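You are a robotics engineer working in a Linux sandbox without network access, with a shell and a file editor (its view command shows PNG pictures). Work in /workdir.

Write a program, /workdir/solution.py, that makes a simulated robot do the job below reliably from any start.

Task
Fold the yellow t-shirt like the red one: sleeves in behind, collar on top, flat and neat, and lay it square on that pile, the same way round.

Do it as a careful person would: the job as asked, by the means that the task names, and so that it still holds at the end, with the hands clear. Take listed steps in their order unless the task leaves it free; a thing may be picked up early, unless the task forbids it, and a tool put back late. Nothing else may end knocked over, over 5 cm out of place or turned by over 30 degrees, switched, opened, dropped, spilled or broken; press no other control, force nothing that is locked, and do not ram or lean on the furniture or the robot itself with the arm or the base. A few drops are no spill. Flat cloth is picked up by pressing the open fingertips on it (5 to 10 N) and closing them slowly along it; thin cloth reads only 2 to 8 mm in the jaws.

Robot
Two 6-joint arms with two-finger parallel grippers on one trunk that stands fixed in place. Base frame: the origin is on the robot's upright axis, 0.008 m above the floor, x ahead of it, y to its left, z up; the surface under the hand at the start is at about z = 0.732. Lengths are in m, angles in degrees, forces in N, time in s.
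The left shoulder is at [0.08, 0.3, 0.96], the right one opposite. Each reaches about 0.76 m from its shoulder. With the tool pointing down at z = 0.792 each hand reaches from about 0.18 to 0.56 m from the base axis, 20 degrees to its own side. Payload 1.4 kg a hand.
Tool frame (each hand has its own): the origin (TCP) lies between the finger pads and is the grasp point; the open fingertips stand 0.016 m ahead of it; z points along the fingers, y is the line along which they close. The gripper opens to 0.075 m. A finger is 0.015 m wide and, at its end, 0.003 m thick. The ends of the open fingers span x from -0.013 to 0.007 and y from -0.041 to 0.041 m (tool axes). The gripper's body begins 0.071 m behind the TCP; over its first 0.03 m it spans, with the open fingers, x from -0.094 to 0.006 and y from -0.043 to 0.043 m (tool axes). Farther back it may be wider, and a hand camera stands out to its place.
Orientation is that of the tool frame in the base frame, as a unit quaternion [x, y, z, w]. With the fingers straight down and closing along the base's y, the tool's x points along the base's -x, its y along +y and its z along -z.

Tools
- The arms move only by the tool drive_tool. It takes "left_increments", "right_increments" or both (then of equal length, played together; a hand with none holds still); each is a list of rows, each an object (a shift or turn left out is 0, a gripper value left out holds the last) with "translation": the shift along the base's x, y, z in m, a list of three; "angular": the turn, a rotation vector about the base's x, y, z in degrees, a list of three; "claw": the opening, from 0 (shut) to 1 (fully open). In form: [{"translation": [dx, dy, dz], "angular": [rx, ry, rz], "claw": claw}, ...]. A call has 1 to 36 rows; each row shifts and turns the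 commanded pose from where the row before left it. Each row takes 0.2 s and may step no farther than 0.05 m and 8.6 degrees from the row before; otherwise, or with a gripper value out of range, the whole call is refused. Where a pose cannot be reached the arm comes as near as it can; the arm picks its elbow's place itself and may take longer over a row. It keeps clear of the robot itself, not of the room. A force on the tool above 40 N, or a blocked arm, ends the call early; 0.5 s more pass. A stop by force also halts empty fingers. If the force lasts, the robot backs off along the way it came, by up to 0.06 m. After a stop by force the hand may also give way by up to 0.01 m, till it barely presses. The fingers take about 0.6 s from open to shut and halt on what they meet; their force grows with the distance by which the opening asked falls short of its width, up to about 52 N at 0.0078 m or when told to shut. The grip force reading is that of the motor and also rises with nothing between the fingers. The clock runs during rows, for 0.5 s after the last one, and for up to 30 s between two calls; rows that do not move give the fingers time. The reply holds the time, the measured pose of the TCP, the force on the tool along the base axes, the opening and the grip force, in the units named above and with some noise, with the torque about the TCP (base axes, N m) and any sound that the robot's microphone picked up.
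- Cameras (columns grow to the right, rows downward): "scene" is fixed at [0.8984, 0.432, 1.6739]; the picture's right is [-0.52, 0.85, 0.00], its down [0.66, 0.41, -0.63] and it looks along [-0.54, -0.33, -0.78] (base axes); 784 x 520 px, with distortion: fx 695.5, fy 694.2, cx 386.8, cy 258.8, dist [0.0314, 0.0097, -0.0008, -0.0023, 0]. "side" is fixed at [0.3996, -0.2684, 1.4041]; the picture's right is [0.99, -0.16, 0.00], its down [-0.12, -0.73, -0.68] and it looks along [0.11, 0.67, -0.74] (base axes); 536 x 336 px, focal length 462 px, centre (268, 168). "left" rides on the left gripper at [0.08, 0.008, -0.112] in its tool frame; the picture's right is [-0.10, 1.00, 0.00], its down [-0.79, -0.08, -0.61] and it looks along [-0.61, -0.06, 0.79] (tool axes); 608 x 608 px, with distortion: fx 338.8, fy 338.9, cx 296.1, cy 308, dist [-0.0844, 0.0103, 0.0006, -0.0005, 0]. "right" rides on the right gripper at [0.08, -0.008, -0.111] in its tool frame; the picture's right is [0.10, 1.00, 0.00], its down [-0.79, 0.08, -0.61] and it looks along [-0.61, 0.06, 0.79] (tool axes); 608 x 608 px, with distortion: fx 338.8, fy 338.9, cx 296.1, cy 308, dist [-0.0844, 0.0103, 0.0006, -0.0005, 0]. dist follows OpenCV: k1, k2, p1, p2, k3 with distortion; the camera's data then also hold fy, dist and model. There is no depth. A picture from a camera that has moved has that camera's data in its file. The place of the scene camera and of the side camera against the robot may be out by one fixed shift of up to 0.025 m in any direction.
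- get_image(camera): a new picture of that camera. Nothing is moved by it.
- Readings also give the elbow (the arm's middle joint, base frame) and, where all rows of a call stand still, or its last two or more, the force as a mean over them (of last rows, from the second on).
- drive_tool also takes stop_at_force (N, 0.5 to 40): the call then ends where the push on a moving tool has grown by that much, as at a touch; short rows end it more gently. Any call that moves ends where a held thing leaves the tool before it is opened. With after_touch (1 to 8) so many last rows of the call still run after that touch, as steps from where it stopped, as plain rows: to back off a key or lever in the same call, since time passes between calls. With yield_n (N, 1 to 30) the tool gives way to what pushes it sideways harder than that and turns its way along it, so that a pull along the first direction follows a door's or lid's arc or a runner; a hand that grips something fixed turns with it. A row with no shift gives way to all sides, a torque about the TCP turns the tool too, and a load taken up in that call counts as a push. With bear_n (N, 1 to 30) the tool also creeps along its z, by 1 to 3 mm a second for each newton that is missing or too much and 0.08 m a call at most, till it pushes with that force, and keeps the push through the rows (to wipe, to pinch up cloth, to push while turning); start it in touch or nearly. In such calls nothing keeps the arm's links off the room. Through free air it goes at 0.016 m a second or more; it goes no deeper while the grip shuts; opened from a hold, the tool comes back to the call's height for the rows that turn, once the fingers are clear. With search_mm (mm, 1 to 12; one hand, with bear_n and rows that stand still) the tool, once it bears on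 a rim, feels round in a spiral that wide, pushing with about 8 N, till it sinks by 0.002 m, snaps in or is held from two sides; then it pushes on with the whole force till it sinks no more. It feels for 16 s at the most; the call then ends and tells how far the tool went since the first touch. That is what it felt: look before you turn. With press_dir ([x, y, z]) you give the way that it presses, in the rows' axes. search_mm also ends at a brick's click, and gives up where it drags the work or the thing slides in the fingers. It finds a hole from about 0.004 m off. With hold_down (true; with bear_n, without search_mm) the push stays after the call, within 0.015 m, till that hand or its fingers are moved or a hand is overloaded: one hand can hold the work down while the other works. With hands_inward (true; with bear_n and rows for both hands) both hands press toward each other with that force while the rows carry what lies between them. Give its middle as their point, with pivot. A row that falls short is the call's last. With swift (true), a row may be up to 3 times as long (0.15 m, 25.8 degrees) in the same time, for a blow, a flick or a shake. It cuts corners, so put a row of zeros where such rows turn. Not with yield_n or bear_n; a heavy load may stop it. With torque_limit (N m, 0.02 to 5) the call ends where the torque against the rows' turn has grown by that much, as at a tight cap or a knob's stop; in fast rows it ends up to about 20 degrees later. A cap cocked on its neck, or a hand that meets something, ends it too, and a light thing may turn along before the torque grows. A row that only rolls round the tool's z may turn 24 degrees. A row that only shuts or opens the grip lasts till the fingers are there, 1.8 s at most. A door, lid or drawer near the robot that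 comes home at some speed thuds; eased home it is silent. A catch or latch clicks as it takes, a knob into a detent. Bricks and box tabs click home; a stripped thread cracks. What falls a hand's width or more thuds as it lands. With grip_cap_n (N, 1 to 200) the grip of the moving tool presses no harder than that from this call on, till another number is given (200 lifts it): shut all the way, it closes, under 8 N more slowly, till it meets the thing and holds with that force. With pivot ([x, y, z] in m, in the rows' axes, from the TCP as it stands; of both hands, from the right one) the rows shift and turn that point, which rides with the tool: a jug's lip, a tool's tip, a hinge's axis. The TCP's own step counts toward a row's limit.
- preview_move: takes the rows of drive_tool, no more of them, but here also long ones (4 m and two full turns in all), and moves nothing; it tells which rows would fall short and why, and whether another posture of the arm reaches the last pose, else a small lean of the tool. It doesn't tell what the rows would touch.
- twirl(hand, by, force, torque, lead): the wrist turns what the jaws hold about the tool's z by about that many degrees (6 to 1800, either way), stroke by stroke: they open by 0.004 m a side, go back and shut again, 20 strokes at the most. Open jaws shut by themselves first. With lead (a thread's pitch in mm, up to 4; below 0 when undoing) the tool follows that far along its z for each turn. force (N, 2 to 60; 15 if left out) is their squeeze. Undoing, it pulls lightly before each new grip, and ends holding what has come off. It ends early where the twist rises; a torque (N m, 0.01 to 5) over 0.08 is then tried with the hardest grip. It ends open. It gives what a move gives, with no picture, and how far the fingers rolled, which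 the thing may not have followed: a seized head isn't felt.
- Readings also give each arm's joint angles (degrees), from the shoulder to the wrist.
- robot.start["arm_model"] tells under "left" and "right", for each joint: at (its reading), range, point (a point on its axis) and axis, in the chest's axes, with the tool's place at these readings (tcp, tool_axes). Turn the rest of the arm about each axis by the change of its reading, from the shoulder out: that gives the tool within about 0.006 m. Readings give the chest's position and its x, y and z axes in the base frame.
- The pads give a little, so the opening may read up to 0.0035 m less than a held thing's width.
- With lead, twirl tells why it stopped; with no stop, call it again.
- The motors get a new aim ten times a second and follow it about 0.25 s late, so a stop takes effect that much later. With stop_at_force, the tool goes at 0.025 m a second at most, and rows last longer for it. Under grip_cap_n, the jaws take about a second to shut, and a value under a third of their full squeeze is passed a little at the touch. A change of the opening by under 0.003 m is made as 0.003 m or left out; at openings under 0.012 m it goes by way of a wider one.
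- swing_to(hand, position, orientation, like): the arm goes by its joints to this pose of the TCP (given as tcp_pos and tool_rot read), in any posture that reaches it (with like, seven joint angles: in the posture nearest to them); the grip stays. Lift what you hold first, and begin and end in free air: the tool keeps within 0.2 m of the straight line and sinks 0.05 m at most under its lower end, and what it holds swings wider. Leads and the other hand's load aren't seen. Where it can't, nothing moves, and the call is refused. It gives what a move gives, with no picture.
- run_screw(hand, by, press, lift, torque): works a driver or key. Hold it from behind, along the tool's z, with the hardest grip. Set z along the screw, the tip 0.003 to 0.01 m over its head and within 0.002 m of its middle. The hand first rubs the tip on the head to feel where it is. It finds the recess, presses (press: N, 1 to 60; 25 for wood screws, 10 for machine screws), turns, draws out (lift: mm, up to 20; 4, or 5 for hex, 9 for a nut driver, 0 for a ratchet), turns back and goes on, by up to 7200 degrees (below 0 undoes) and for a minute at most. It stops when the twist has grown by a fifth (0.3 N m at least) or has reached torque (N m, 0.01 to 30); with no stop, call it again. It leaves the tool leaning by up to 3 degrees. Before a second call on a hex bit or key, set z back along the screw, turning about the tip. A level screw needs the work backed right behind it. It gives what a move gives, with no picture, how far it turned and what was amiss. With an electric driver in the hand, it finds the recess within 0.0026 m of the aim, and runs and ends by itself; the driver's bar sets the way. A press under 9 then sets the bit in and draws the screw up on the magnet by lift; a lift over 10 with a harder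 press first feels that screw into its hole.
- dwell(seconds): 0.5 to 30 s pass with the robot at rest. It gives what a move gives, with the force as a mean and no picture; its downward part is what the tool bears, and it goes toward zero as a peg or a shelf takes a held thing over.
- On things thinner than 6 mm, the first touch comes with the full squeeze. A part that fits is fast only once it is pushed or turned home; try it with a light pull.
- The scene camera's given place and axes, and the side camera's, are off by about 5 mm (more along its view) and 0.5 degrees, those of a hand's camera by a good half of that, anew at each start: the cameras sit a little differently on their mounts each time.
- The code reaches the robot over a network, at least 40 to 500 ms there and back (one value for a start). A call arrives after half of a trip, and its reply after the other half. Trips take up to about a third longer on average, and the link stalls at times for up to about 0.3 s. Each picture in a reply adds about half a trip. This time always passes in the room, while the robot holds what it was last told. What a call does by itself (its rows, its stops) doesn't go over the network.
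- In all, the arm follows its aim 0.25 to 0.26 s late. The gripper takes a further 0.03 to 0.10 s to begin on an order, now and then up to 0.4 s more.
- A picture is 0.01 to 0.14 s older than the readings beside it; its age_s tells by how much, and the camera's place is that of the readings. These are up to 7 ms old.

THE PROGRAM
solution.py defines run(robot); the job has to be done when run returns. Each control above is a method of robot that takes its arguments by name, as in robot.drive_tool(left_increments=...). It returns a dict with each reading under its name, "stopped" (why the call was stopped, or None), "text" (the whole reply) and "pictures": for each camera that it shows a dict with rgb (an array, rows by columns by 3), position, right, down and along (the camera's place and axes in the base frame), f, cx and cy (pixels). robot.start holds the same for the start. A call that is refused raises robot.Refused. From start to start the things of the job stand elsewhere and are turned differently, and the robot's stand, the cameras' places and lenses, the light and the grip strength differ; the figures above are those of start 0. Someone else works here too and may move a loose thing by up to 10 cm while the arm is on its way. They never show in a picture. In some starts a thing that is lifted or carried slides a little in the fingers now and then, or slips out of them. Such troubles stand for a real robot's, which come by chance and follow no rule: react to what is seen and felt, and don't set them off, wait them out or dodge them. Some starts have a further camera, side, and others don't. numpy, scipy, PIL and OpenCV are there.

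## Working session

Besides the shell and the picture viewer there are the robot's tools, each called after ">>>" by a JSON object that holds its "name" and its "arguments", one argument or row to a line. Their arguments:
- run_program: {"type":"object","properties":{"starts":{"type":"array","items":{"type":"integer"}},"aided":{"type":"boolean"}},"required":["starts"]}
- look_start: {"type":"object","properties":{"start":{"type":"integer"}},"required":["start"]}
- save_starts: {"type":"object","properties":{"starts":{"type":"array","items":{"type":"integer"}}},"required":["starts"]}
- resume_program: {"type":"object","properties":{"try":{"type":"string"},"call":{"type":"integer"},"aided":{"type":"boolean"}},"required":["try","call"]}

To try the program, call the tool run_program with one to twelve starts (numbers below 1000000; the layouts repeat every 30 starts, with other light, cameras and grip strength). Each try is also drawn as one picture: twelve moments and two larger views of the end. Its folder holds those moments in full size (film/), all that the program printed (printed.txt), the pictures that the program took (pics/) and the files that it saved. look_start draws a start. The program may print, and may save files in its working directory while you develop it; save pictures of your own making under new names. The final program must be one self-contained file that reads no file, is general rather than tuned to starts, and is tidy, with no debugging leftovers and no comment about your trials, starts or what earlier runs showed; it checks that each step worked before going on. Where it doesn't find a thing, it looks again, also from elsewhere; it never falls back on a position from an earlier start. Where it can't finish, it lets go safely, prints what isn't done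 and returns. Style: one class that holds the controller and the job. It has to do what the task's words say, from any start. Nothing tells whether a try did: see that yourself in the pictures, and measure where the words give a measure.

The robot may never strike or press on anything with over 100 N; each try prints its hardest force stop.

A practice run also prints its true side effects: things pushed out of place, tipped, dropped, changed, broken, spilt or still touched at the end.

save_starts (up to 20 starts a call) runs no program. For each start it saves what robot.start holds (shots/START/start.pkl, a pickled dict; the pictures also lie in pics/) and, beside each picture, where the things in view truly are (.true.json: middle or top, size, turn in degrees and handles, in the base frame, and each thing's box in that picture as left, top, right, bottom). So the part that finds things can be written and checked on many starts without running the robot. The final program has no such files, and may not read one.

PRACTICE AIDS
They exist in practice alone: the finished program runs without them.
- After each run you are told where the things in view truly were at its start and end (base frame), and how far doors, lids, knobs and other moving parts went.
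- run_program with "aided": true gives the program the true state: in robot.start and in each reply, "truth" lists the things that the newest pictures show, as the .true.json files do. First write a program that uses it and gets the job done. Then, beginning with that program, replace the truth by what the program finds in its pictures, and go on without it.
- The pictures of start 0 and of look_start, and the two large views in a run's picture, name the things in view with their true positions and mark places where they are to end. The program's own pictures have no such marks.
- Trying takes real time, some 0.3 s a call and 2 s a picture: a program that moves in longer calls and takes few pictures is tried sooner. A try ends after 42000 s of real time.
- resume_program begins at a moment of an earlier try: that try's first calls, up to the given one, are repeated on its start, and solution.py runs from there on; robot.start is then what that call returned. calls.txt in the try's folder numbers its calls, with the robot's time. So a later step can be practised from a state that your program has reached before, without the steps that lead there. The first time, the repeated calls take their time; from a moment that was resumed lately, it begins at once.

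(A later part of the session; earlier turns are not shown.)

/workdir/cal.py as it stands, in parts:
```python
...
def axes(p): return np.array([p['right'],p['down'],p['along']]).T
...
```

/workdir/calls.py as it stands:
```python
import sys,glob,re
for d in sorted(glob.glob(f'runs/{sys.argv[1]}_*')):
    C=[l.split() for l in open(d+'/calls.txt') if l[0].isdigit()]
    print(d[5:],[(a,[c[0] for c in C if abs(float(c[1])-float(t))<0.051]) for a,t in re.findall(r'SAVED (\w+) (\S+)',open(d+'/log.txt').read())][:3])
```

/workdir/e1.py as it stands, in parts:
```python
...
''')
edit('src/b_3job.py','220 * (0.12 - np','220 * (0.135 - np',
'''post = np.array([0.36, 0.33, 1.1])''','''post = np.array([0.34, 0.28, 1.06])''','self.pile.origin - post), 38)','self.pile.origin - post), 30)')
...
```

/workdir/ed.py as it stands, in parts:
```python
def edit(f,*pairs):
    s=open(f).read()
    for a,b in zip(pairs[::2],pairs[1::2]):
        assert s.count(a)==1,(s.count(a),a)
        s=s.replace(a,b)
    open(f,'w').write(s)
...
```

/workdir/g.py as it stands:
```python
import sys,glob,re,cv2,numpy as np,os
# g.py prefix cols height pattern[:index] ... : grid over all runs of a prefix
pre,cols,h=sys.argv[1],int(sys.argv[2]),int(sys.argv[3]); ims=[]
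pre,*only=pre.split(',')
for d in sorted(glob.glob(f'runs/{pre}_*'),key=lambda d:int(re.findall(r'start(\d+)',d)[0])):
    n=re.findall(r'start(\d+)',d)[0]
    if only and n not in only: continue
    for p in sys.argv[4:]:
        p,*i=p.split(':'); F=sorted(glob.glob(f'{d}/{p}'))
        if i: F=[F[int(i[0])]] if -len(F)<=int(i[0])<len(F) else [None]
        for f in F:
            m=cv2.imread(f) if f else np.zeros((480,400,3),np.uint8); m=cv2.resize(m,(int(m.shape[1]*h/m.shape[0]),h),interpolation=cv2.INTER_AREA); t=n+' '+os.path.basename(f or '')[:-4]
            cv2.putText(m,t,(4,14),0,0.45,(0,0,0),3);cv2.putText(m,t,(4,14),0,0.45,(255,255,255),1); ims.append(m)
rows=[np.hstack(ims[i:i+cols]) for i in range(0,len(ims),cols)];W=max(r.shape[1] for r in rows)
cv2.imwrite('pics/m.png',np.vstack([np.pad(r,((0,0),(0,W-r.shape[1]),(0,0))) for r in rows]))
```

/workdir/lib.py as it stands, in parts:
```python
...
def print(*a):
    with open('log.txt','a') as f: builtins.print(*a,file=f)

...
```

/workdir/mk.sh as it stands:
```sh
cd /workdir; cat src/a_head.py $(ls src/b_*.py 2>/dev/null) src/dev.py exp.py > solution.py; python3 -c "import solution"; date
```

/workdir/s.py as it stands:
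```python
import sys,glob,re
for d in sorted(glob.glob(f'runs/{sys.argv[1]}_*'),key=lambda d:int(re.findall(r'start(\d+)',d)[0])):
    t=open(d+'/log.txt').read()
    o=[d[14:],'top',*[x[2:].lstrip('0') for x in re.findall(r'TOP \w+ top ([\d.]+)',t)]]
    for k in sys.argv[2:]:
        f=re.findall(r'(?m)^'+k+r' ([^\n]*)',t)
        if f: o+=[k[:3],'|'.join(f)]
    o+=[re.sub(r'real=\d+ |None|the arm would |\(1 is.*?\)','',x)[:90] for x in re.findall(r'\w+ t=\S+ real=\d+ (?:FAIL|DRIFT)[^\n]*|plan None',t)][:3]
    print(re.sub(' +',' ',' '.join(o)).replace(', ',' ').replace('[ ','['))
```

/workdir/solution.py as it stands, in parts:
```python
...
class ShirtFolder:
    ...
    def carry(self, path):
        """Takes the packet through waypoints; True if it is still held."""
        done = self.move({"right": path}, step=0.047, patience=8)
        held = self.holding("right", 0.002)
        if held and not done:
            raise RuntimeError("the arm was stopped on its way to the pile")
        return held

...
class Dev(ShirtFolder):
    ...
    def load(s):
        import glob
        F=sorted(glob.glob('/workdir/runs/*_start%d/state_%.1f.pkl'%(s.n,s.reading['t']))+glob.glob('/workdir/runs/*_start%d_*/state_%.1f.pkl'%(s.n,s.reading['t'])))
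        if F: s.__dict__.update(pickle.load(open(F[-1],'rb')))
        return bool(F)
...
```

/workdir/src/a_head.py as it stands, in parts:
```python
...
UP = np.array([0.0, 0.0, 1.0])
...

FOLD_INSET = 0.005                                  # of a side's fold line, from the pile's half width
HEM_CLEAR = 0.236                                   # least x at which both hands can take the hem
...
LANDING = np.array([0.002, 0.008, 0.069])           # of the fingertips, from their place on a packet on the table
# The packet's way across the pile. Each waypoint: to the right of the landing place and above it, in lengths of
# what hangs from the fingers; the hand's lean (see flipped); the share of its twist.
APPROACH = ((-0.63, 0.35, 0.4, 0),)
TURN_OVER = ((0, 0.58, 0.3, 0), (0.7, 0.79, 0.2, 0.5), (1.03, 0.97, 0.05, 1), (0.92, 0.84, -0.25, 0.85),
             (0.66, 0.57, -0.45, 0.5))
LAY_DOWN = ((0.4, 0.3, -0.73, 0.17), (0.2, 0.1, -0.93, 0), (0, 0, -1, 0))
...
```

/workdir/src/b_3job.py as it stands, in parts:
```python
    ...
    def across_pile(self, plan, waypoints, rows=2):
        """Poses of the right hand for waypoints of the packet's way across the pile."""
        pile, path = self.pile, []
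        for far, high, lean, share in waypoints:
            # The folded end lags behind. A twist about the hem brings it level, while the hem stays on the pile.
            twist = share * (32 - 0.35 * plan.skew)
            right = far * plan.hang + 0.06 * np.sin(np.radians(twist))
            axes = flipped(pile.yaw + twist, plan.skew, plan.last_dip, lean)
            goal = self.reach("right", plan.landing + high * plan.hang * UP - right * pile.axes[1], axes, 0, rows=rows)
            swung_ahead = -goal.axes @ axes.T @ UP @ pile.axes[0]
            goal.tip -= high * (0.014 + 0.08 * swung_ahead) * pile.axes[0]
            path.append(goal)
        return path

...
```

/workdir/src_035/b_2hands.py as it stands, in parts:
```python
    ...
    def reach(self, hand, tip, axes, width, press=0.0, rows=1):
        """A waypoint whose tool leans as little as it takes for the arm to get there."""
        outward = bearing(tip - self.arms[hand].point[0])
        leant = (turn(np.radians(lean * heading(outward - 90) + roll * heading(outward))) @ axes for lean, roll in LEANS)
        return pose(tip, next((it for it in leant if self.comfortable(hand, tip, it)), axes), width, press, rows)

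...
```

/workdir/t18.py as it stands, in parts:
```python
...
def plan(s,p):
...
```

View /workdir/pics/m.png

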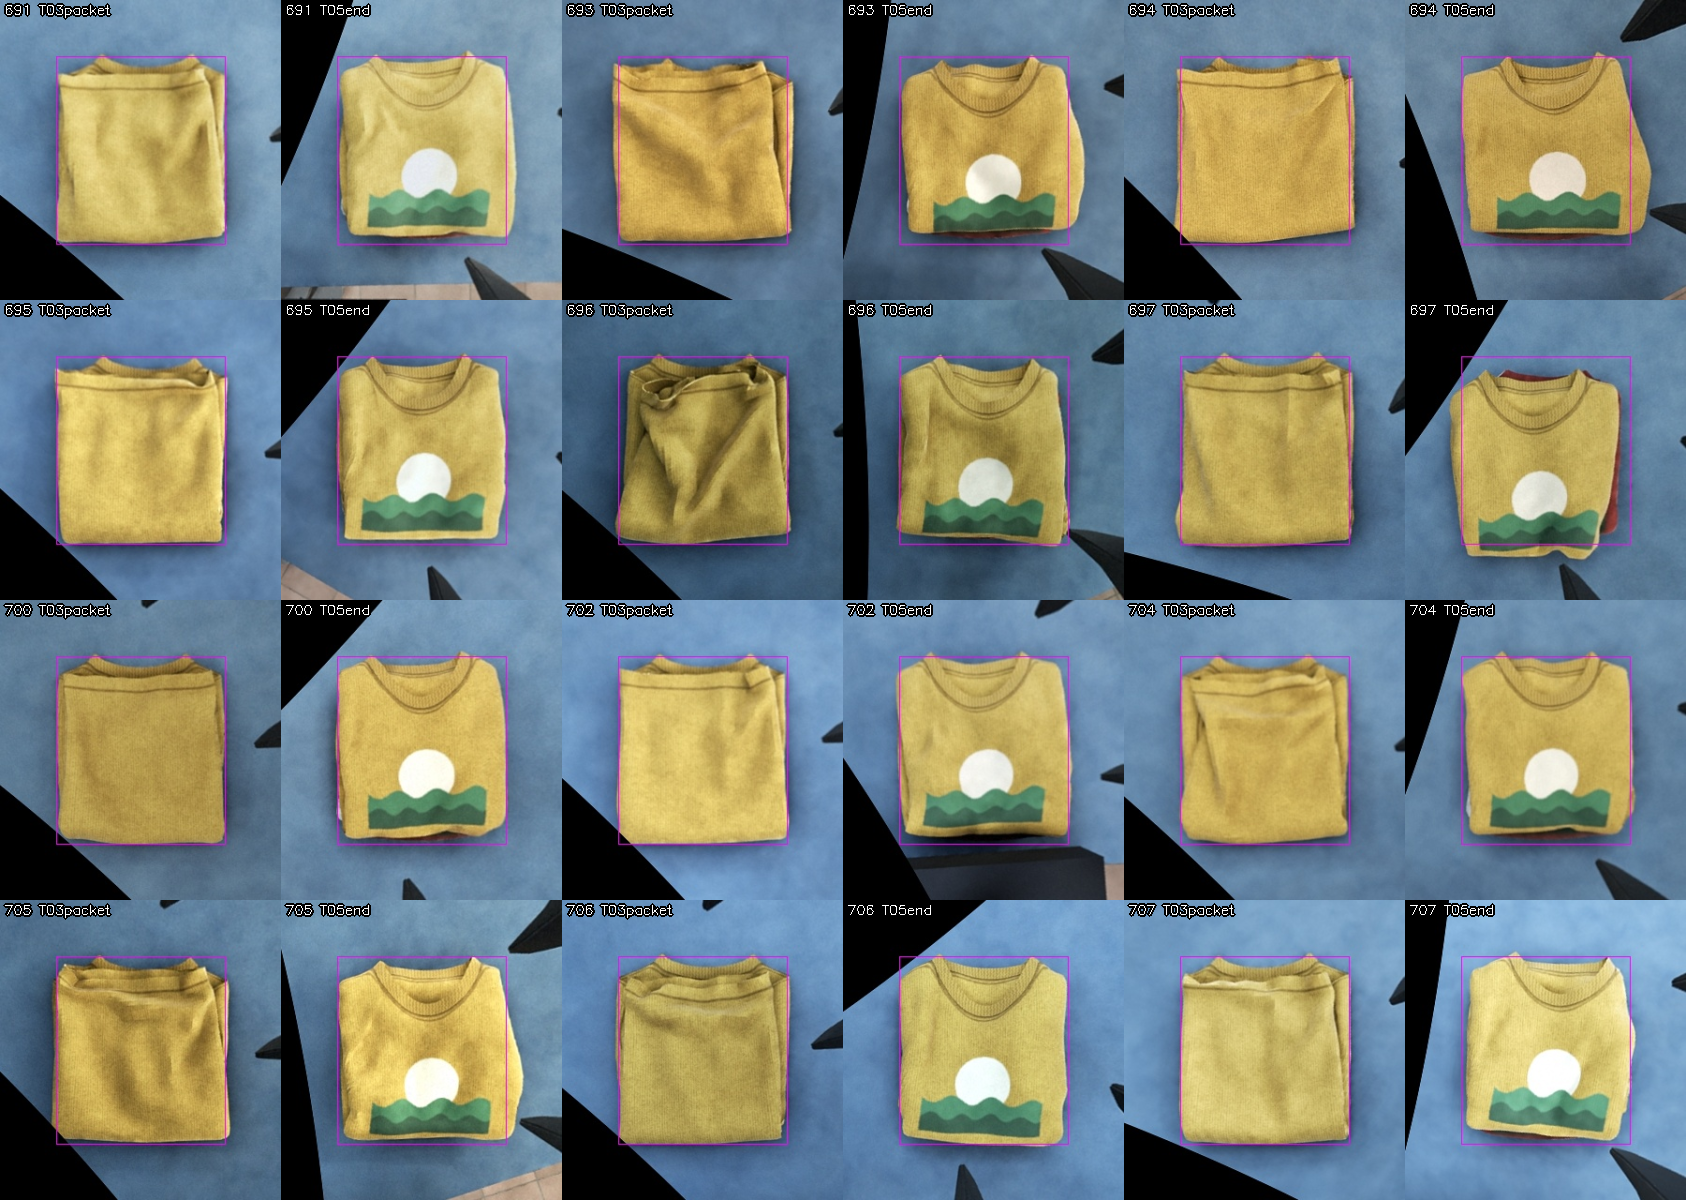

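```bash
cd /workdir && sed -n '/^PACKET/,/^END/p' runs/037_start697/log.txt | cut -c1-190; echo; sed -n '/^PACKET/,/^END/p' runs/037_start695/log.txt | cut -c1-190; python3 calls.py 037; python3 g.py 037,697 3 400 'film/*:-3' 'film/*:-2' 'film/*:-1' 
```

```text
PACKET [205 189] -1.8
CARRY 20 28 20
travel t=175.5 real=612 
    r [0.4563 0.011  0.0924] err [ 0.8  0.3 -7.5] [-0.3  0.6 -0.6] F [1.7, 0.7, -1.6] w 0.0617 0.0 q [ 22  36 119 -30  47  63]
WRONG 6
scoop t=180.9 real=660 
    r [0.4827 0.0566 0.013 ] err [ 2.7  1.7 -1.5] [ 0.5 -0.3 -0.6] F [1.4, 0.4, -0.2] w 0.0082 48.4 q [ 31  53 119 -59  71  82]
HELD 0.0082 48.4
WRONG 1
carry t=184.7 real=729 
    r [ 0.4375 -0.1775  0.1115] err [-0.4 -2.5 -4.4] [-0.5  0.6 -1. ] F [-3.8, 0.5, -0.9] w 0.0078 45.8 q [  6  31  92  49  56 -24]
carry t=188.0 real=792 
    r [ 0.5577 -0.3142  0.1352] err [ -2.3   1.2 -10.3] [ 0.5  1.4 -0.1] F [4.5, -1.0, -0.2] w 0.0075 45.1 q [  3  20 107  13  91 -58]
carry t=191.1 real=850 
    r [ 0.4975 -0.235   0.0639] err [-0.6 -0.4 -5.1] [0.2 0.4 0.6] F [0.8, 1.0, 2.1] w 0.0075 44.2 q [ 33  40 134 -53 144 -56]
lay_on_pile t=194.1 real=882 
    r [ 0.4302 -0.1994  0.1316] err [-0.6 -0.6 -6.2] [-0.1  0.3  0.3] F [-0.7, -1.0, -1.6] w 0.0395 0.1 q [ 45  20 137 -21 154 -39]
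travel t=199.8 real=886 
    r [ 0.4858 -0.3503  0.2379] err [ 0.2 -1.2 -3.4] [-0.5  0.3  0. ] F [-3.8, 2.1, -3.0] w 0.075 0.0 q [-19  30  64  78  74  72]
END [-12  12] -0 [194 179] [-108   85  -78  102]

PACKET [198 182] 1.7
CARRY 20 28 20
travel t=215.3 real=715 
    r [0.4746 0.0416 0.1019] err [ 3.1 -0.3  2. ] [ 0.  -0.6 -0.5] F [1.4, -0.2, -0.2] w 0.0616 0.0 q [21 69 47 50 28 16]
WRONG 0
scoop t=221.1 real=758 
    r [0.4714 0.0924 0.0141] err [ 1.9  0.1 -0.4] [ 0.4 -0.1 -0.4] F [0.5, -0.1, -0.4] w 0.0088 20.0 q [ 27  66  82 -14  42  54]
HELD 0.0088 20.0
WRONG 2
carry t=225.1 real=821 
    r [ 0.333  -0.2566  0.1123] err [-0.7  0.1 -3. ] [-0.1  0.8 -0.4] F [3.4, -0.9, -1.7] w 0.0086 17.9 q [ -8  16 118  50  56 -33]
carry t=228.7 real=883 
    r [ 0.4286 -0.4123  0.1391] err [-2.   0.7 -5.4] [0.6 0.9 0.1] F [2.6, -1.3, 0.5] w 0.0083 17.3 q [-12   3 130  13  88 -66]
carry t=231.8 real=946 
    r [ 0.3829 -0.3252  0.066 ] err [-0.1 -1.  -3. ] [ 0.3  0.4 -0.1] F [0.1, -0.3, 2.0] w 0.0083 17.3 q [ 27  36 155 -58 147 -54]
lay_on_pile t=235.0 real=980 
    r [ 0.3244 -0.2783  0.1348] err [ 2.  -0.1 -3. ] [ 0.3 -0.2  0.1] F [0.4, 0.4, -1.8] w 0.0395 0.1 q [ 45   9 152   1 158 -21]
travel t=241.0 real=984 
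    r [ 0.3513 -0.4262  0.2386] err [ 1.1 -0.6 -2.7] [-0.1  0.3 -0.4] F [0.7, -0.9, 1.0] w 0.0749 0.0 q [-38  11  92  77  74  65]
END [ 5 -2] 1 [192 185] [-91 102 -95  90]
037_start691 [('strip', ['91']), ('half', ['114']), ('end', ['131'])]
037_start693 [('strip', ['91']), ('half', ['114']), ('end', ['131'])]
037_start694 [('strip', ['102']), ('half', ['125']), ('end', ['142', '143'])]
037_start695 [('strip', ['91']), ('half', ['114']), ('end', ['131'])]
037_start696 [('strip', ['91']), ('half', ['105']), ('end', ['122'])]
037_start697 [('strip', ['91']), ('half', ['105']), ('end', ['122'])]
037_start700 [('strip', ['91']), ('half', ['105']), ('end', ['122', '123'])]
037_start702 [('strip', ['91']), ('half', ['114']), ('end', ['131'])]
037_start704 [('strip', ['91']), ('half', ['105']), ('end', ['122'])]
037_start705 [('strip', ['91']), ('half', ['105']), ('end', ['122'])]
037_start706 [('strip', ['91']), ('half', ['114']), ('end', ['131'])]
037_start707 [('strip', ['91']), ('half', ['105']), ('end', ['122'])]
```

View /workdir/pics/m.png

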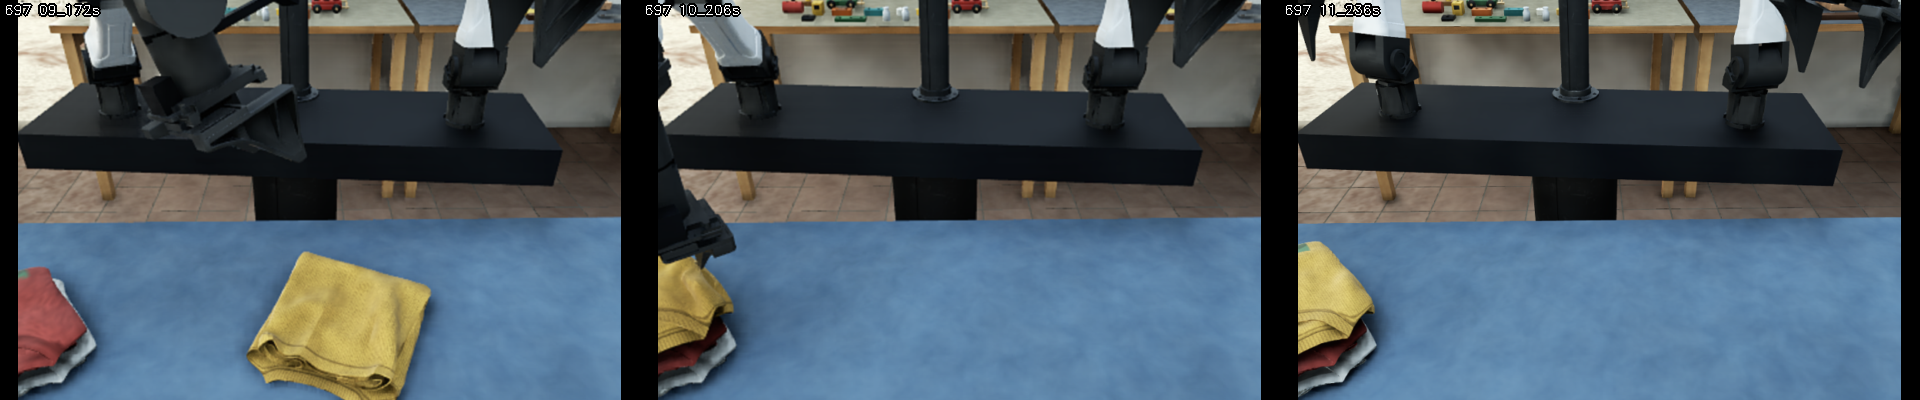

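```bash
cd /workdir && python3 - <<'E'
import sys,pickle,glob,re,solution
from solution import *
R=[]
num=lambda s:[float(x) for x in re.findall(r'-?[\d.]+',s)]
for d in sorted(glob.glob('runs/03[4-7]_*')):
    F=sorted(glob.glob(d+'/state_*.pkl'),key=lambda f:float(re.findall(r'state_([\d.]+)\.pkl',f)[0]))
    s=pickle.load(open(F[-1],'rb')); t=open(d+'/log.txt').read(); n=int(d[-3:]); run=int(d[5:8])
    c=[num(x) for x in re.findall(r'(?m)^carry[^\n]*\n\s+r \[.*?\] err (\[.*?\])',t)]
    e=num(re.findall(r'(?m)^END ([^\n]*)',t)[0]); w=num(re.findall(r'(?m)^PACKET (.*)',t)[-1]); sk=num(re.findall(r'(?m)^CARRY (.*)',t)[-1])[0]
    h,f=(0,0) if run<36 else (0.1,-0.04) if run==37 else (0.06,0) if n<655 else (0.12,-0.03)
    g=num(re.findall(r'(?m)^HELD (.*)',t)[-1])
    tr=s['pile'].yaw-s['shirt'].yaw
    R.append((n,h*132,c[0][2],c[1][2],w[1]-180,sk-20,tr,s['pile'].yaw,g[1],1000*np.linalg.norm(s['pile'].origin[:2]-[0.08,-0.3])-350,e[0]-(0.13*tr-1)*(run==37),e[7],e[8],e[2]))
R=np.array(R); np.set_printoptions(suppress=True,precision=2,linewidth=200)
names='h errA errT w skew turn yaw grip r'.split()
X=np.c_[R[:,1:10],np.ones(len(R))]
for k,nm in zip(range(10,14),'u right left yaw'.split()):
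    y=np.clip(R[:,k],-116,None)
    b,*_=np.linalg.lstsq(X,y,rcond=None); r=y-X@b; se=np.sqrt(np.diag(np.linalg.inv(X.T@X))*r.var()*len(y)/(len(y)-10))
    print(nm,'sd %.1f -> %.1f'%(y.std(),r.std()),*['%s %.2f(%.1f)'%(a,x,x/z) for a,x,z in zip(names+['1'],b,se)])
print(R[:,1:10].std(0))
E
```

```text
u sd 6.1 -> 3.7 h 0.05(0.5) errA -0.10(-0.3) errT 0.64(1.6) w -0.06(-0.7) skew -0.22(-1.6) turn -0.22(-2.4) yaw 0.06(0.6) grip -0.12(-2.1) r 0.02(1.0) 1 10.54(4.4)
right sd 11.5 -> 9.0 h -0.69(-2.9) errA 0.03(0.0) errT -2.35(-2.4) w -0.13(-0.6) skew 0.14(0.4) turn 0.05(0.2) yaw -0.21(-0.9) grip 0.00(0.0) r 0.03(0.6) 1 -102.12(-17.4)
left sd 6.2 -> 4.5 h -0.19(-1.6) errA -0.27(-0.6) errT -0.57(-1.2) w 0.55(4.9) skew -0.08(-0.5) turn -0.11(-1.0) yaw -0.00(-0.0) grip 0.07(1.0) r 0.01(0.3) 1 84.65(28.8)
yaw sd 2.8 -> 2.4 h 0.02(0.3) errA 0.12(0.5) errT 0.09(0.3) w 0.11(1.8) skew 0.07(0.8) turn 0.09(1.5) yaw -0.02(-0.3) grip 0.00(0.0) r -0.02(-1.6) 1 -0.49(-0.3)
[ 6.59  1.81  2.84  7.14 12.79 29.33 25.32 11.83 79.41]
```

```bash
cd /workdir && python3 - <<'E'
from ed import *
edit('src/a_head.py','FOLD_INSET = 0.005 ','FOLD_INSET = 0.0065',
'''# The packet's way across the pile. Each waypoint: to the right of the landing place and above it, in lengths of
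# what hangs from the fingers; the hand's lean (see flipped); the share of its twist.
''','''SHIRT_WEIGHT = 1.3
# The packet's way across the pile. Each waypoint: the share of the way from the landing place to the pile's right
# edge; the height in lengths of what hangs from the fingers; the hand's lean (see flipped); the share of its twist.
''',
'APPROACH = ((-0.63, 0.35, 0.4, 0),)','APPROACH = ((-0.64, 0.34, 0.4, 0),)',
'''((0, 0.58, 0.3, 0), (0.7, 0.79, 0.2, 0.5), (1.03, 0.97, 0.05, 1), (0.92, 0.84, -0.25, 0.85),
             (0.66, 0.57, -0.45, 0.5))''','''((0, 0.56, 0.3, 0), (0.7, 0.77, 0.2, 0.5), (1.03, 0.94, 0.05, 1), (0.92, 0.82, -0.25, 0.85),
             (0.67, 0.56, -0.45, 0.5))''')
edit('src/b_3job.py',
'''            right = far * plan.hang + 0.06 * np.sin(np.radians(twist))
''','''            right = far * (plan.out + pile.size[1] / 2) + 0.06 * np.sin(np.radians(twist))
''',
'''            goal = self.reach("right", plan.landing + high * plan.hang * UP - right * pile.axes[1], axes, 0, rows=rows)
''','''            goal = self.reach("right", plan.landing + high * plan.hang * UP - right * pile.axes[1], axes, 0,
                              -high * SHIRT_WEIGHT, rows)
''')
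E
sh mk.sh
```

```text
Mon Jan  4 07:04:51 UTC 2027
```

>>> {"name": "run_program", "arguments": {
  "starts": [720,722,723,724,727,729,733,735,738,739,754,757]
}}

```text
start 720: the program ran to its end; ended at 248 s after 133 calls; force stops 0; side effects: none; picture: runs/038_start720/film.png
truly, at the start (base frame, m): yellow t-shirt middle [0.478, 0.166, 0.75], its own corners (two of the hem, then the upper outer ends) [[0.268, 0.023, 0.749], [0.278, 0.324, 0.75], [0.586, 0.393, 0.75], [0.571, -0.067, 0.75]], the middle of its top edge [0.658, 0.161, 0.749], 100% lying open; folded red t-shirt middle [0.531, -0.301, 0.778], turned -64.0 degrees; folded white t-shirt middle [0.532, -0.291, 0.757], turned -66.0 degrees
truly, at the end (base frame, m): yellow t-shirt middle [0.526, -0.302, 0.8], its own corners (two of the hem, then the upper outer ends) [[0.596, -0.237, 0.795], [0.597, -0.303, 0.79], [0.52, -0.256, 0.797], [0.561, -0.333, 0.807]], the middle of its top edge [0.617, -0.258, 0.79], 28% lying open; folded red t-shirt middle [0.531, -0.301, 0.778], turned -64.0 degrees; folded white t-shirt middle [0.532, -0.291, 0.757], turned -66.0 degrees

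start 722: the program ran to its end; ended at 283 s after 142 calls; force stops 0; side effects: none; picture: runs/038_start722/film.png
truly, at the start (base frame, m): yellow t-shirt middle [0.448, 0.079, 0.74], its own corners (two of the hem, then the upper outer ends) [[0.253, -0.084, 0.74], [0.234, 0.217, 0.741], [0.535, 0.315, 0.741], [0.563, -0.145, 0.741]], the middle of its top edge [0.628, 0.09, 0.74], 100% lying open; folded red t-shirt middle [0.545, -0.316, 0.769], turned -116.0 degrees; folded white t-shirt middle [0.546, -0.311, 0.748], turned -119.0 degrees
truly, at the end (base frame, m): yellow t-shirt middle [0.534, -0.319, 0.792], its own corners (two of the hem, then the upper outer ends) [[0.615, -0.347, 0.785], [0.573, -0.392, 0.795], [0.579, -0.291, 0.791], [0.542, -0.367, 0.804]], the middle of its top edge [0.63, -0.36, 0.78], 27% lying open; folded red t-shirt middle [0.545, -0.316, 0.769], turned -116.0 degrees; folded white t-shirt middle [0.546, -0.311, 0.748], turned -119.0 degrees

start 723: the program ran to its end; ended at 265 s after 142 calls; force stops 0; side effects: none; picture: runs/038_start723/film.png
truly, at the start (base frame, m): yellow t-shirt middle [0.438, 0.042, 0.737], its own corners (two of the hem, then the upper outer ends) [[0.209, -0.067, 0.737], [0.265, 0.229, 0.737], [0.581, 0.25, 0.738], [0.495, -0.203, 0.738]], the middle of its top edge [0.616, 0.009, 0.737], 100% lying open; folded red t-shirt middle [0.35, -0.381, 0.765], turned -87.0 degrees; folded white t-shirt middle [0.355, -0.373, 0.745], turned -90.0 degrees
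truly, at the end (base frame, m): yellow t-shirt middle [0.348, -0.379, 0.789], its own corners (two of the hem, then the upper outer ends) [[0.421, -0.354, 0.777], [0.406, -0.395, 0.777], [0.38, -0.336, 0.795], [0.368, -0.413, 0.797]], the middle of its top edge [0.441, -0.364, 0.777], 27% lying open; folded red t-shirt middle [0.35, -0.381, 0.765], turned -87.0 degrees; folded white t-shirt middle [0.355, -0.373, 0.745], turned -90.0 degrees

start 724: the program ran to its end; ended at 273 s after 142 calls; force stops 0; side effects: none; picture: runs/038_start724/film.png
truly, at the start (base frame, m): yellow t-shirt middle [0.422, 0.039, 0.749], its own corners (two of the hem, then the upper outer ends) [[0.243, -0.141, 0.749], [0.197, 0.157, 0.749], [0.487, 0.282, 0.75], [0.558, -0.173, 0.75]], the middle of its top edge [0.6, 0.067, 0.749], 100% lying open; folded red t-shirt middle [0.391, -0.372, 0.777], turned -114.0 degrees; folded white t-shirt middle [0.392, -0.368, 0.757], turned -117.0 degrees
truly, at the end (base frame, m): yellow t-shirt middle [0.383, -0.381, 0.8], its own corners (two of the hem, then the upper outer ends) [[0.478, -0.38, 0.791], [0.446, -0.459, 0.798], [0.371, -0.403, 0.801], [0.397, -0.409, 0.802]], the middle of its top edge [0.472, -0.415, 0.789], 28% lying open; folded red t-shirt middle [0.391, -0.372, 0.777], turned -114.0 degrees; folded white t-shirt middle [0.392, -0.368, 0.757], turned -117.0 degrees

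start 727: the program ran to its end; ended at 240 s after 133 calls; force stops 0; side effects: none; picture: runs/038_start727/film.png
truly, at the start (base frame, m): yellow t-shirt middle [0.487, 0.092, 0.736], its own corners (two of the hem, then the upper outer ends) [[0.252, -0.005, 0.735], [0.325, 0.287, 0.736], [0.641, 0.29, 0.736], [0.529, -0.156, 0.736]], the middle of its top edge [0.662, 0.048, 0.735], 100% lying open; folded red t-shirt middle [0.506, -0.295, 0.764], turned -48.0 degrees; folded white t-shirt middle [0.505, -0.292, 0.743], turned -51.0 degrees
truly, at the end (base frame, m): yellow t-shirt middle [0.498, -0.301, 0.787], its own corners (two of the hem, then the upper outer ends) [[0.545, -0.221, 0.782], [0.568, -0.284, 0.775], [0.485, -0.262, 0.783], [0.548, -0.321, 0.796]], the middle of its top edge [0.568, -0.23, 0.776], 27% lying open; folded red t-shirt middle [0.506, -0.295, 0.764], turned -48.0 degrees; folded white t-shirt middle [0.505, -0.292, 0.743], turned -51.0 degrees

start 729: the program ran to its end; ended at 254 s after 142 calls; force stops 0; side effects: none; picture: runs/038_start729/film.png
truly, at the start (base frame, m): yellow t-shirt middle [0.411, 0.087, 0.735], its own corners (two of the hem, then the upper outer ends) [[0.181, -0.022, 0.734], [0.239, 0.274, 0.735], [0.554, 0.293, 0.735], [0.466, -0.159, 0.736]], the middle of its top edge [0.588, 0.052, 0.734], 100% lying open; folded red t-shirt middle [0.404, -0.373, 0.763], turned -91.0 degrees; folded white t-shirt middle [0.41, -0.368, 0.742], turned -94.0 degrees
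truly, at the end (base frame, m): yellow t-shirt middle [0.397, -0.368, 0.785], its own corners (two of the hem, then the upper outer ends) [[0.49, -0.355, 0.78], [0.429, -0.369, 0.775], [0.422, -0.319, 0.782], [0.41, -0.415, 0.793]], the middle of its top edge [0.501, -0.362, 0.777], 27% lying open; folded red t-shirt middle [0.404, -0.373, 0.763], turned -91.0 degrees; folded white t-shirt middle [0.41, -0.368, 0.742], turned -94.0 degrees

start 733: the program ran to its end; ended at 276 s after 142 calls; force stops 0; side effects: none; picture: runs/038_start733/film.png
truly, at the start (base frame, m): yellow t-shirt middle [0.408, 0.089, 0.746], its own corners (two of the hem, then the upper outer ends) [[0.206, -0.065, 0.746], [0.2, 0.236, 0.747], [0.505, 0.321, 0.747], [0.513, -0.139, 0.747]], the middle of its top edge [0.588, 0.093, 0.746], 100% lying open; folded red t-shirt middle [0.492, -0.323, 0.775], turned -116.0 degrees; folded white t-shirt middle [0.494, -0.32, 0.754], turned -119.0 degrees
truly, at the end (base frame, m): yellow t-shirt middle [0.482, -0.329, 0.797], its own corners (two of the hem, then the upper outer ends) [[0.562, -0.357, 0.789], [0.53, -0.418, 0.788], [0.521, -0.295, 0.796], [0.486, -0.374, 0.81]], the middle of its top edge [0.572, -0.376, 0.786], 28% lying open; folded red t-shirt middle [0.492, -0.323, 0.775], turned -116.0 degrees; folded white t-shirt middle [0.494, -0.32, 0.754], turned -119.0 degrees

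start 735: the program ran to its end; ended at 239 s after 133 calls; force stops 0; side effects: none; picture: runs/038_start735/film.png
truly, at the start (base frame, m): yellow t-shirt middle [0.512, 0.019, 0.749], its own corners (two of the hem, then the upper outer ends) [[0.324, -0.152, 0.749], [0.293, 0.147, 0.749], [0.589, 0.258, 0.75], [0.637, -0.2, 0.75]], the middle of its top edge [0.692, 0.037, 0.749], 100% lying open; folded red t-shirt middle [0.354, -0.411, 0.777], turned -115.0 degrees; folded white t-shirt middle [0.358, -0.409, 0.757], turned -118.0 degrees
truly, at the end (base frame, m): yellow t-shirt middle [0.343, -0.407, 0.8], its own corners (two of the hem, then the upper outer ends) [[0.428, -0.427, 0.793], [0.395, -0.484, 0.789], [0.381, -0.377, 0.802], [0.341, -0.444, 0.807]], the middle of its top edge [0.433, -0.453, 0.789], 28% lying open; folded red t-shirt middle [0.354, -0.411, 0.777], turned -115.0 degrees; folded white t-shirt middle [0.358, -0.409, 0.757], turned -118.0 degrees

start 738: the program ran to its end; ended at 269 s after 142 calls; force stops 0; side effects: none; picture: runs/038_start738/film.png
truly, at the start (base frame, m): yellow t-shirt middle [0.387, 0.123, 0.751], its own corners (two of the hem, then the upper outer ends) [[0.197, -0.046, 0.75], [0.169, 0.254, 0.751], [0.466, 0.362, 0.751], [0.509, -0.097, 0.751]], the middle of its top edge [0.566, 0.14, 0.75], 100% lying open; folded red t-shirt middle [0.268, -0.369, 0.779], turned -87.0 degrees; folded white t-shirt middle [0.274, -0.364, 0.758], turned -90.0 degrees
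truly, at the end (base frame, m): yellow t-shirt middle [0.26, -0.367, 0.8], its own corners (two of the hem, then the upper outer ends) [[0.346, -0.32, 0.798], [0.317, -0.383, 0.79], [0.275, -0.319, 0.797], [0.284, -0.41, 0.81]], the middle of its top edge [0.363, -0.362, 0.791], 29% lying open; folded red t-shirt middle [0.268, -0.369, 0.779], turned -87.0 degrees; folded white t-shirt middle [0.274, -0.364, 0.758], turned -90.0 degrees

start 739: the program ran to its end; ended at 239 s after 133 calls; force stops 0; side effects: none; picture: runs/038_start739/film.png
truly, at the start (base frame, m): yellow t-shirt middle [0.468, -0.022, 0.736], its own corners (two of the hem, then the upper outer ends) [[0.253, -0.158, 0.736], [0.274, 0.142, 0.736], [0.585, 0.2, 0.737], [0.553, -0.259, 0.737]], the middle of its top edge [0.648, -0.035, 0.736], 100% lying open; folded red t-shirt middle [0.41, -0.453, 0.764], turned -74.0 degrees; folded white t-shirt middle [0.414, -0.443, 0.744], turned -77.0 degrees
truly, at the end (base frame, m): yellow t-shirt middle [0.404, -0.454, 0.786], its own corners (two of the hem, then the upper outer ends) [[0.489, -0.409, 0.781], [0.454, -0.449, 0.776], [0.416, -0.408, 0.783], [0.439, -0.496, 0.796]], the middle of its top edge [0.502, -0.427, 0.777], 27% lying open; folded red t-shirt middle [0.41, -0.453, 0.764], turned -74.0 degrees; folded white t-shirt middle [0.414, -0.443, 0.744], turned -77.0 degrees

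start 754: the program ran to its end; ended at 273 s after 142 calls; force stops 0; side effects: none; picture: runs/038_start754/film.png
truly, at the start (base frame, m): yellow t-shirt middle [0.422, 0.039, 0.745], its own corners (two of the hem, then the upper outer ends) [[0.243, -0.141, 0.744], [0.197, 0.157, 0.745], [0.487, 0.282, 0.745], [0.558, -0.173, 0.745]], the middle of its top edge [0.6, 0.067, 0.744], 100% lying open; folded red t-shirt middle [0.391, -0.372, 0.773], turned -114.0 degrees; folded white t-shirt middle [0.392, -0.368, 0.752], turned -117.0 degrees
truly, at the end (base frame, m): yellow t-shirt middle [0.385, -0.372, 0.795], its own corners (two of the hem, then the upper outer ends) [[0.471, -0.388, 0.794], [0.438, -0.445, 0.788], [0.407, -0.369, 0.788], [0.394, -0.404, 0.797]], the middle of its top edge [0.477, -0.407, 0.787], 29% lying open; folded red t-shirt middle [0.391, -0.372, 0.773], turned -114.0 degrees; folded white t-shirt middle [0.392, -0.368, 0.752], turned -117.0 degrees

start 757: the program ran to its end; ended at 270 s after 133 calls; force stops 0; side effects: none; picture: runs/038_start757/film.png
truly, at the start (base frame, m): yellow t-shirt middle [0.487, 0.091, 0.742], its own corners (two of the hem, then the upper outer ends) [[0.252, -0.005, 0.741], [0.325, 0.287, 0.742], [0.642, 0.29, 0.742], [0.529, -0.157, 0.742]], the middle of its top edge [0.662, 0.048, 0.741], 100% lying open; folded red t-shirt middle [0.506, -0.295, 0.77], turned -48.0 degrees; folded white t-shirt middle [0.505, -0.292, 0.749], turned -51.0 degrees
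truly, at the end (base frame, m): yellow t-shirt middle [0.499, -0.302, 0.793], its own corners (two of the hem, then the upper outer ends) [[0.55, -0.224, 0.788], [0.529, -0.257, 0.782], [0.48, -0.257, 0.789], [0.55, -0.32, 0.799]], the middle of its top edge [0.573, -0.227, 0.783], 27% lying open; folded red t-shirt middle [0.506, -0.295, 0.77], turned -48.0 degrees; folded white t-shirt middle [0.505, -0.292, 0.749], turned -51.0 degrees
```

```bash
cd /workdir && python3 s.py 038 PINCH PACKET CARRY END; python3 g.py 038 6 300 'T*packet.jpg:-1' 'T*end.jpg:-1'
```

```text
720 top PIN 2.9|2.3|2.0|2.6|2.3 2.9 PAC [196 178] 1.0 CAR 20 28 20 END [8 -2] -2 [188 186] [-88 103 -93 91]|[3 3] 0 [195 182] [-94 101 -88 93]
722 top PIN 2.6|1.6|3.1|1.6|2.3 2.1 PAC [199 170] -1.7 CAR 55 28 20 END [4 -5] 0 [200 174] [-97 104 -92 81]|[0 -6] 1 [204 171] [-102 103 -90 80]
723 top PIN 3.0|1.5|2.1|2.5|2.5 3.4 PAC [192 185] -3.0 CAR 20 28 20 END [7 -3] 4 [178 180] [-81 98 -95 90]|[5 3] 3 [187 176] [-87 100 -86 92]
724 top PIN 2.7|1.7|2.1|2.5|2.9 3.8 PAC [196 189] -4.5 CAR 40 28 20 END [4 -4] 7 [195 183] [-91 109 -103 95]|[3 -6] 5 [192 187] [-97 103 -103 91]
727 top PIN 2.9|1.9|2.6|2.7|1.9 3.1 PAC [205 184] -1.5 CAR 20 28 20 END [1 0] -1 [196 183] [-98 99 -91 92]|[0 4] 3 [202 175] [-98 103 -86 91]
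729 top PIN 2.3|1.8|3.1|1.8|2.9 2.9 PAC [198 178] -1.0 CAR 20 28 20 END [4 5] 0 [194 172] [-93 101 -81 91]|[3 7] -1 [198 170] [-97 101 -77 93]
733 top PIN 2.3|1.4|3.2|2.6|2.9 3.2 PAC [196 174] -1.8 CAR 50 28 20 END [5 -10] 1 [196 178] [-91 104 -99 80]|[2 -9] 1 [197 174] [-96 101 -96 78]
735 top PIN 4.2|1.1|2.1|1.7|3.4 3.2 PAC [197 181] -3.3 CAR 30 28 20 END [3 -5] -1 [194 182] [-95 99 -95 87]|[-2 -3] 0 [196 181] [-100 96 -93 88]
738 top PIN 2.0|2.0|2.6|2.3|3.2 3.2 PAC [196 185] 4.0 CAR 20 28 20 END [-2 1] 4 [190 190] [-99 97 -96 96]|[1 3] 3 [194 189] [-99 101 -92 98]
739 top PIN 2.1|3.0|2.1|1.8|1.8 2.7 PAC [199 171] -2.3 CAR 20 28 20 END [5 -1] -1 [192 176] [-92 101 -89 87]|[3 3] -1 [197 171] [-96 101 -83 89]
754 top PIN 3.9|1.1|2.9|1.3|2.2 2.9 PAC [196 193] -2.1 CAR 40 28 20 END [4 1] 1 [193 189] [-91 101 -95 97]|[1 -1] 2 [197 190] [-95 101 -97 96]
757 top PIN 1.6|1.6|2.6|1.9|3.5 2.6 PAC [204 184] -3.5 CAR 20 28 20 END [1 -1] 3 [206 168] [-99 107 -86 83]|[3 1] 1 [209 166] [-100 108 -83 84]
```

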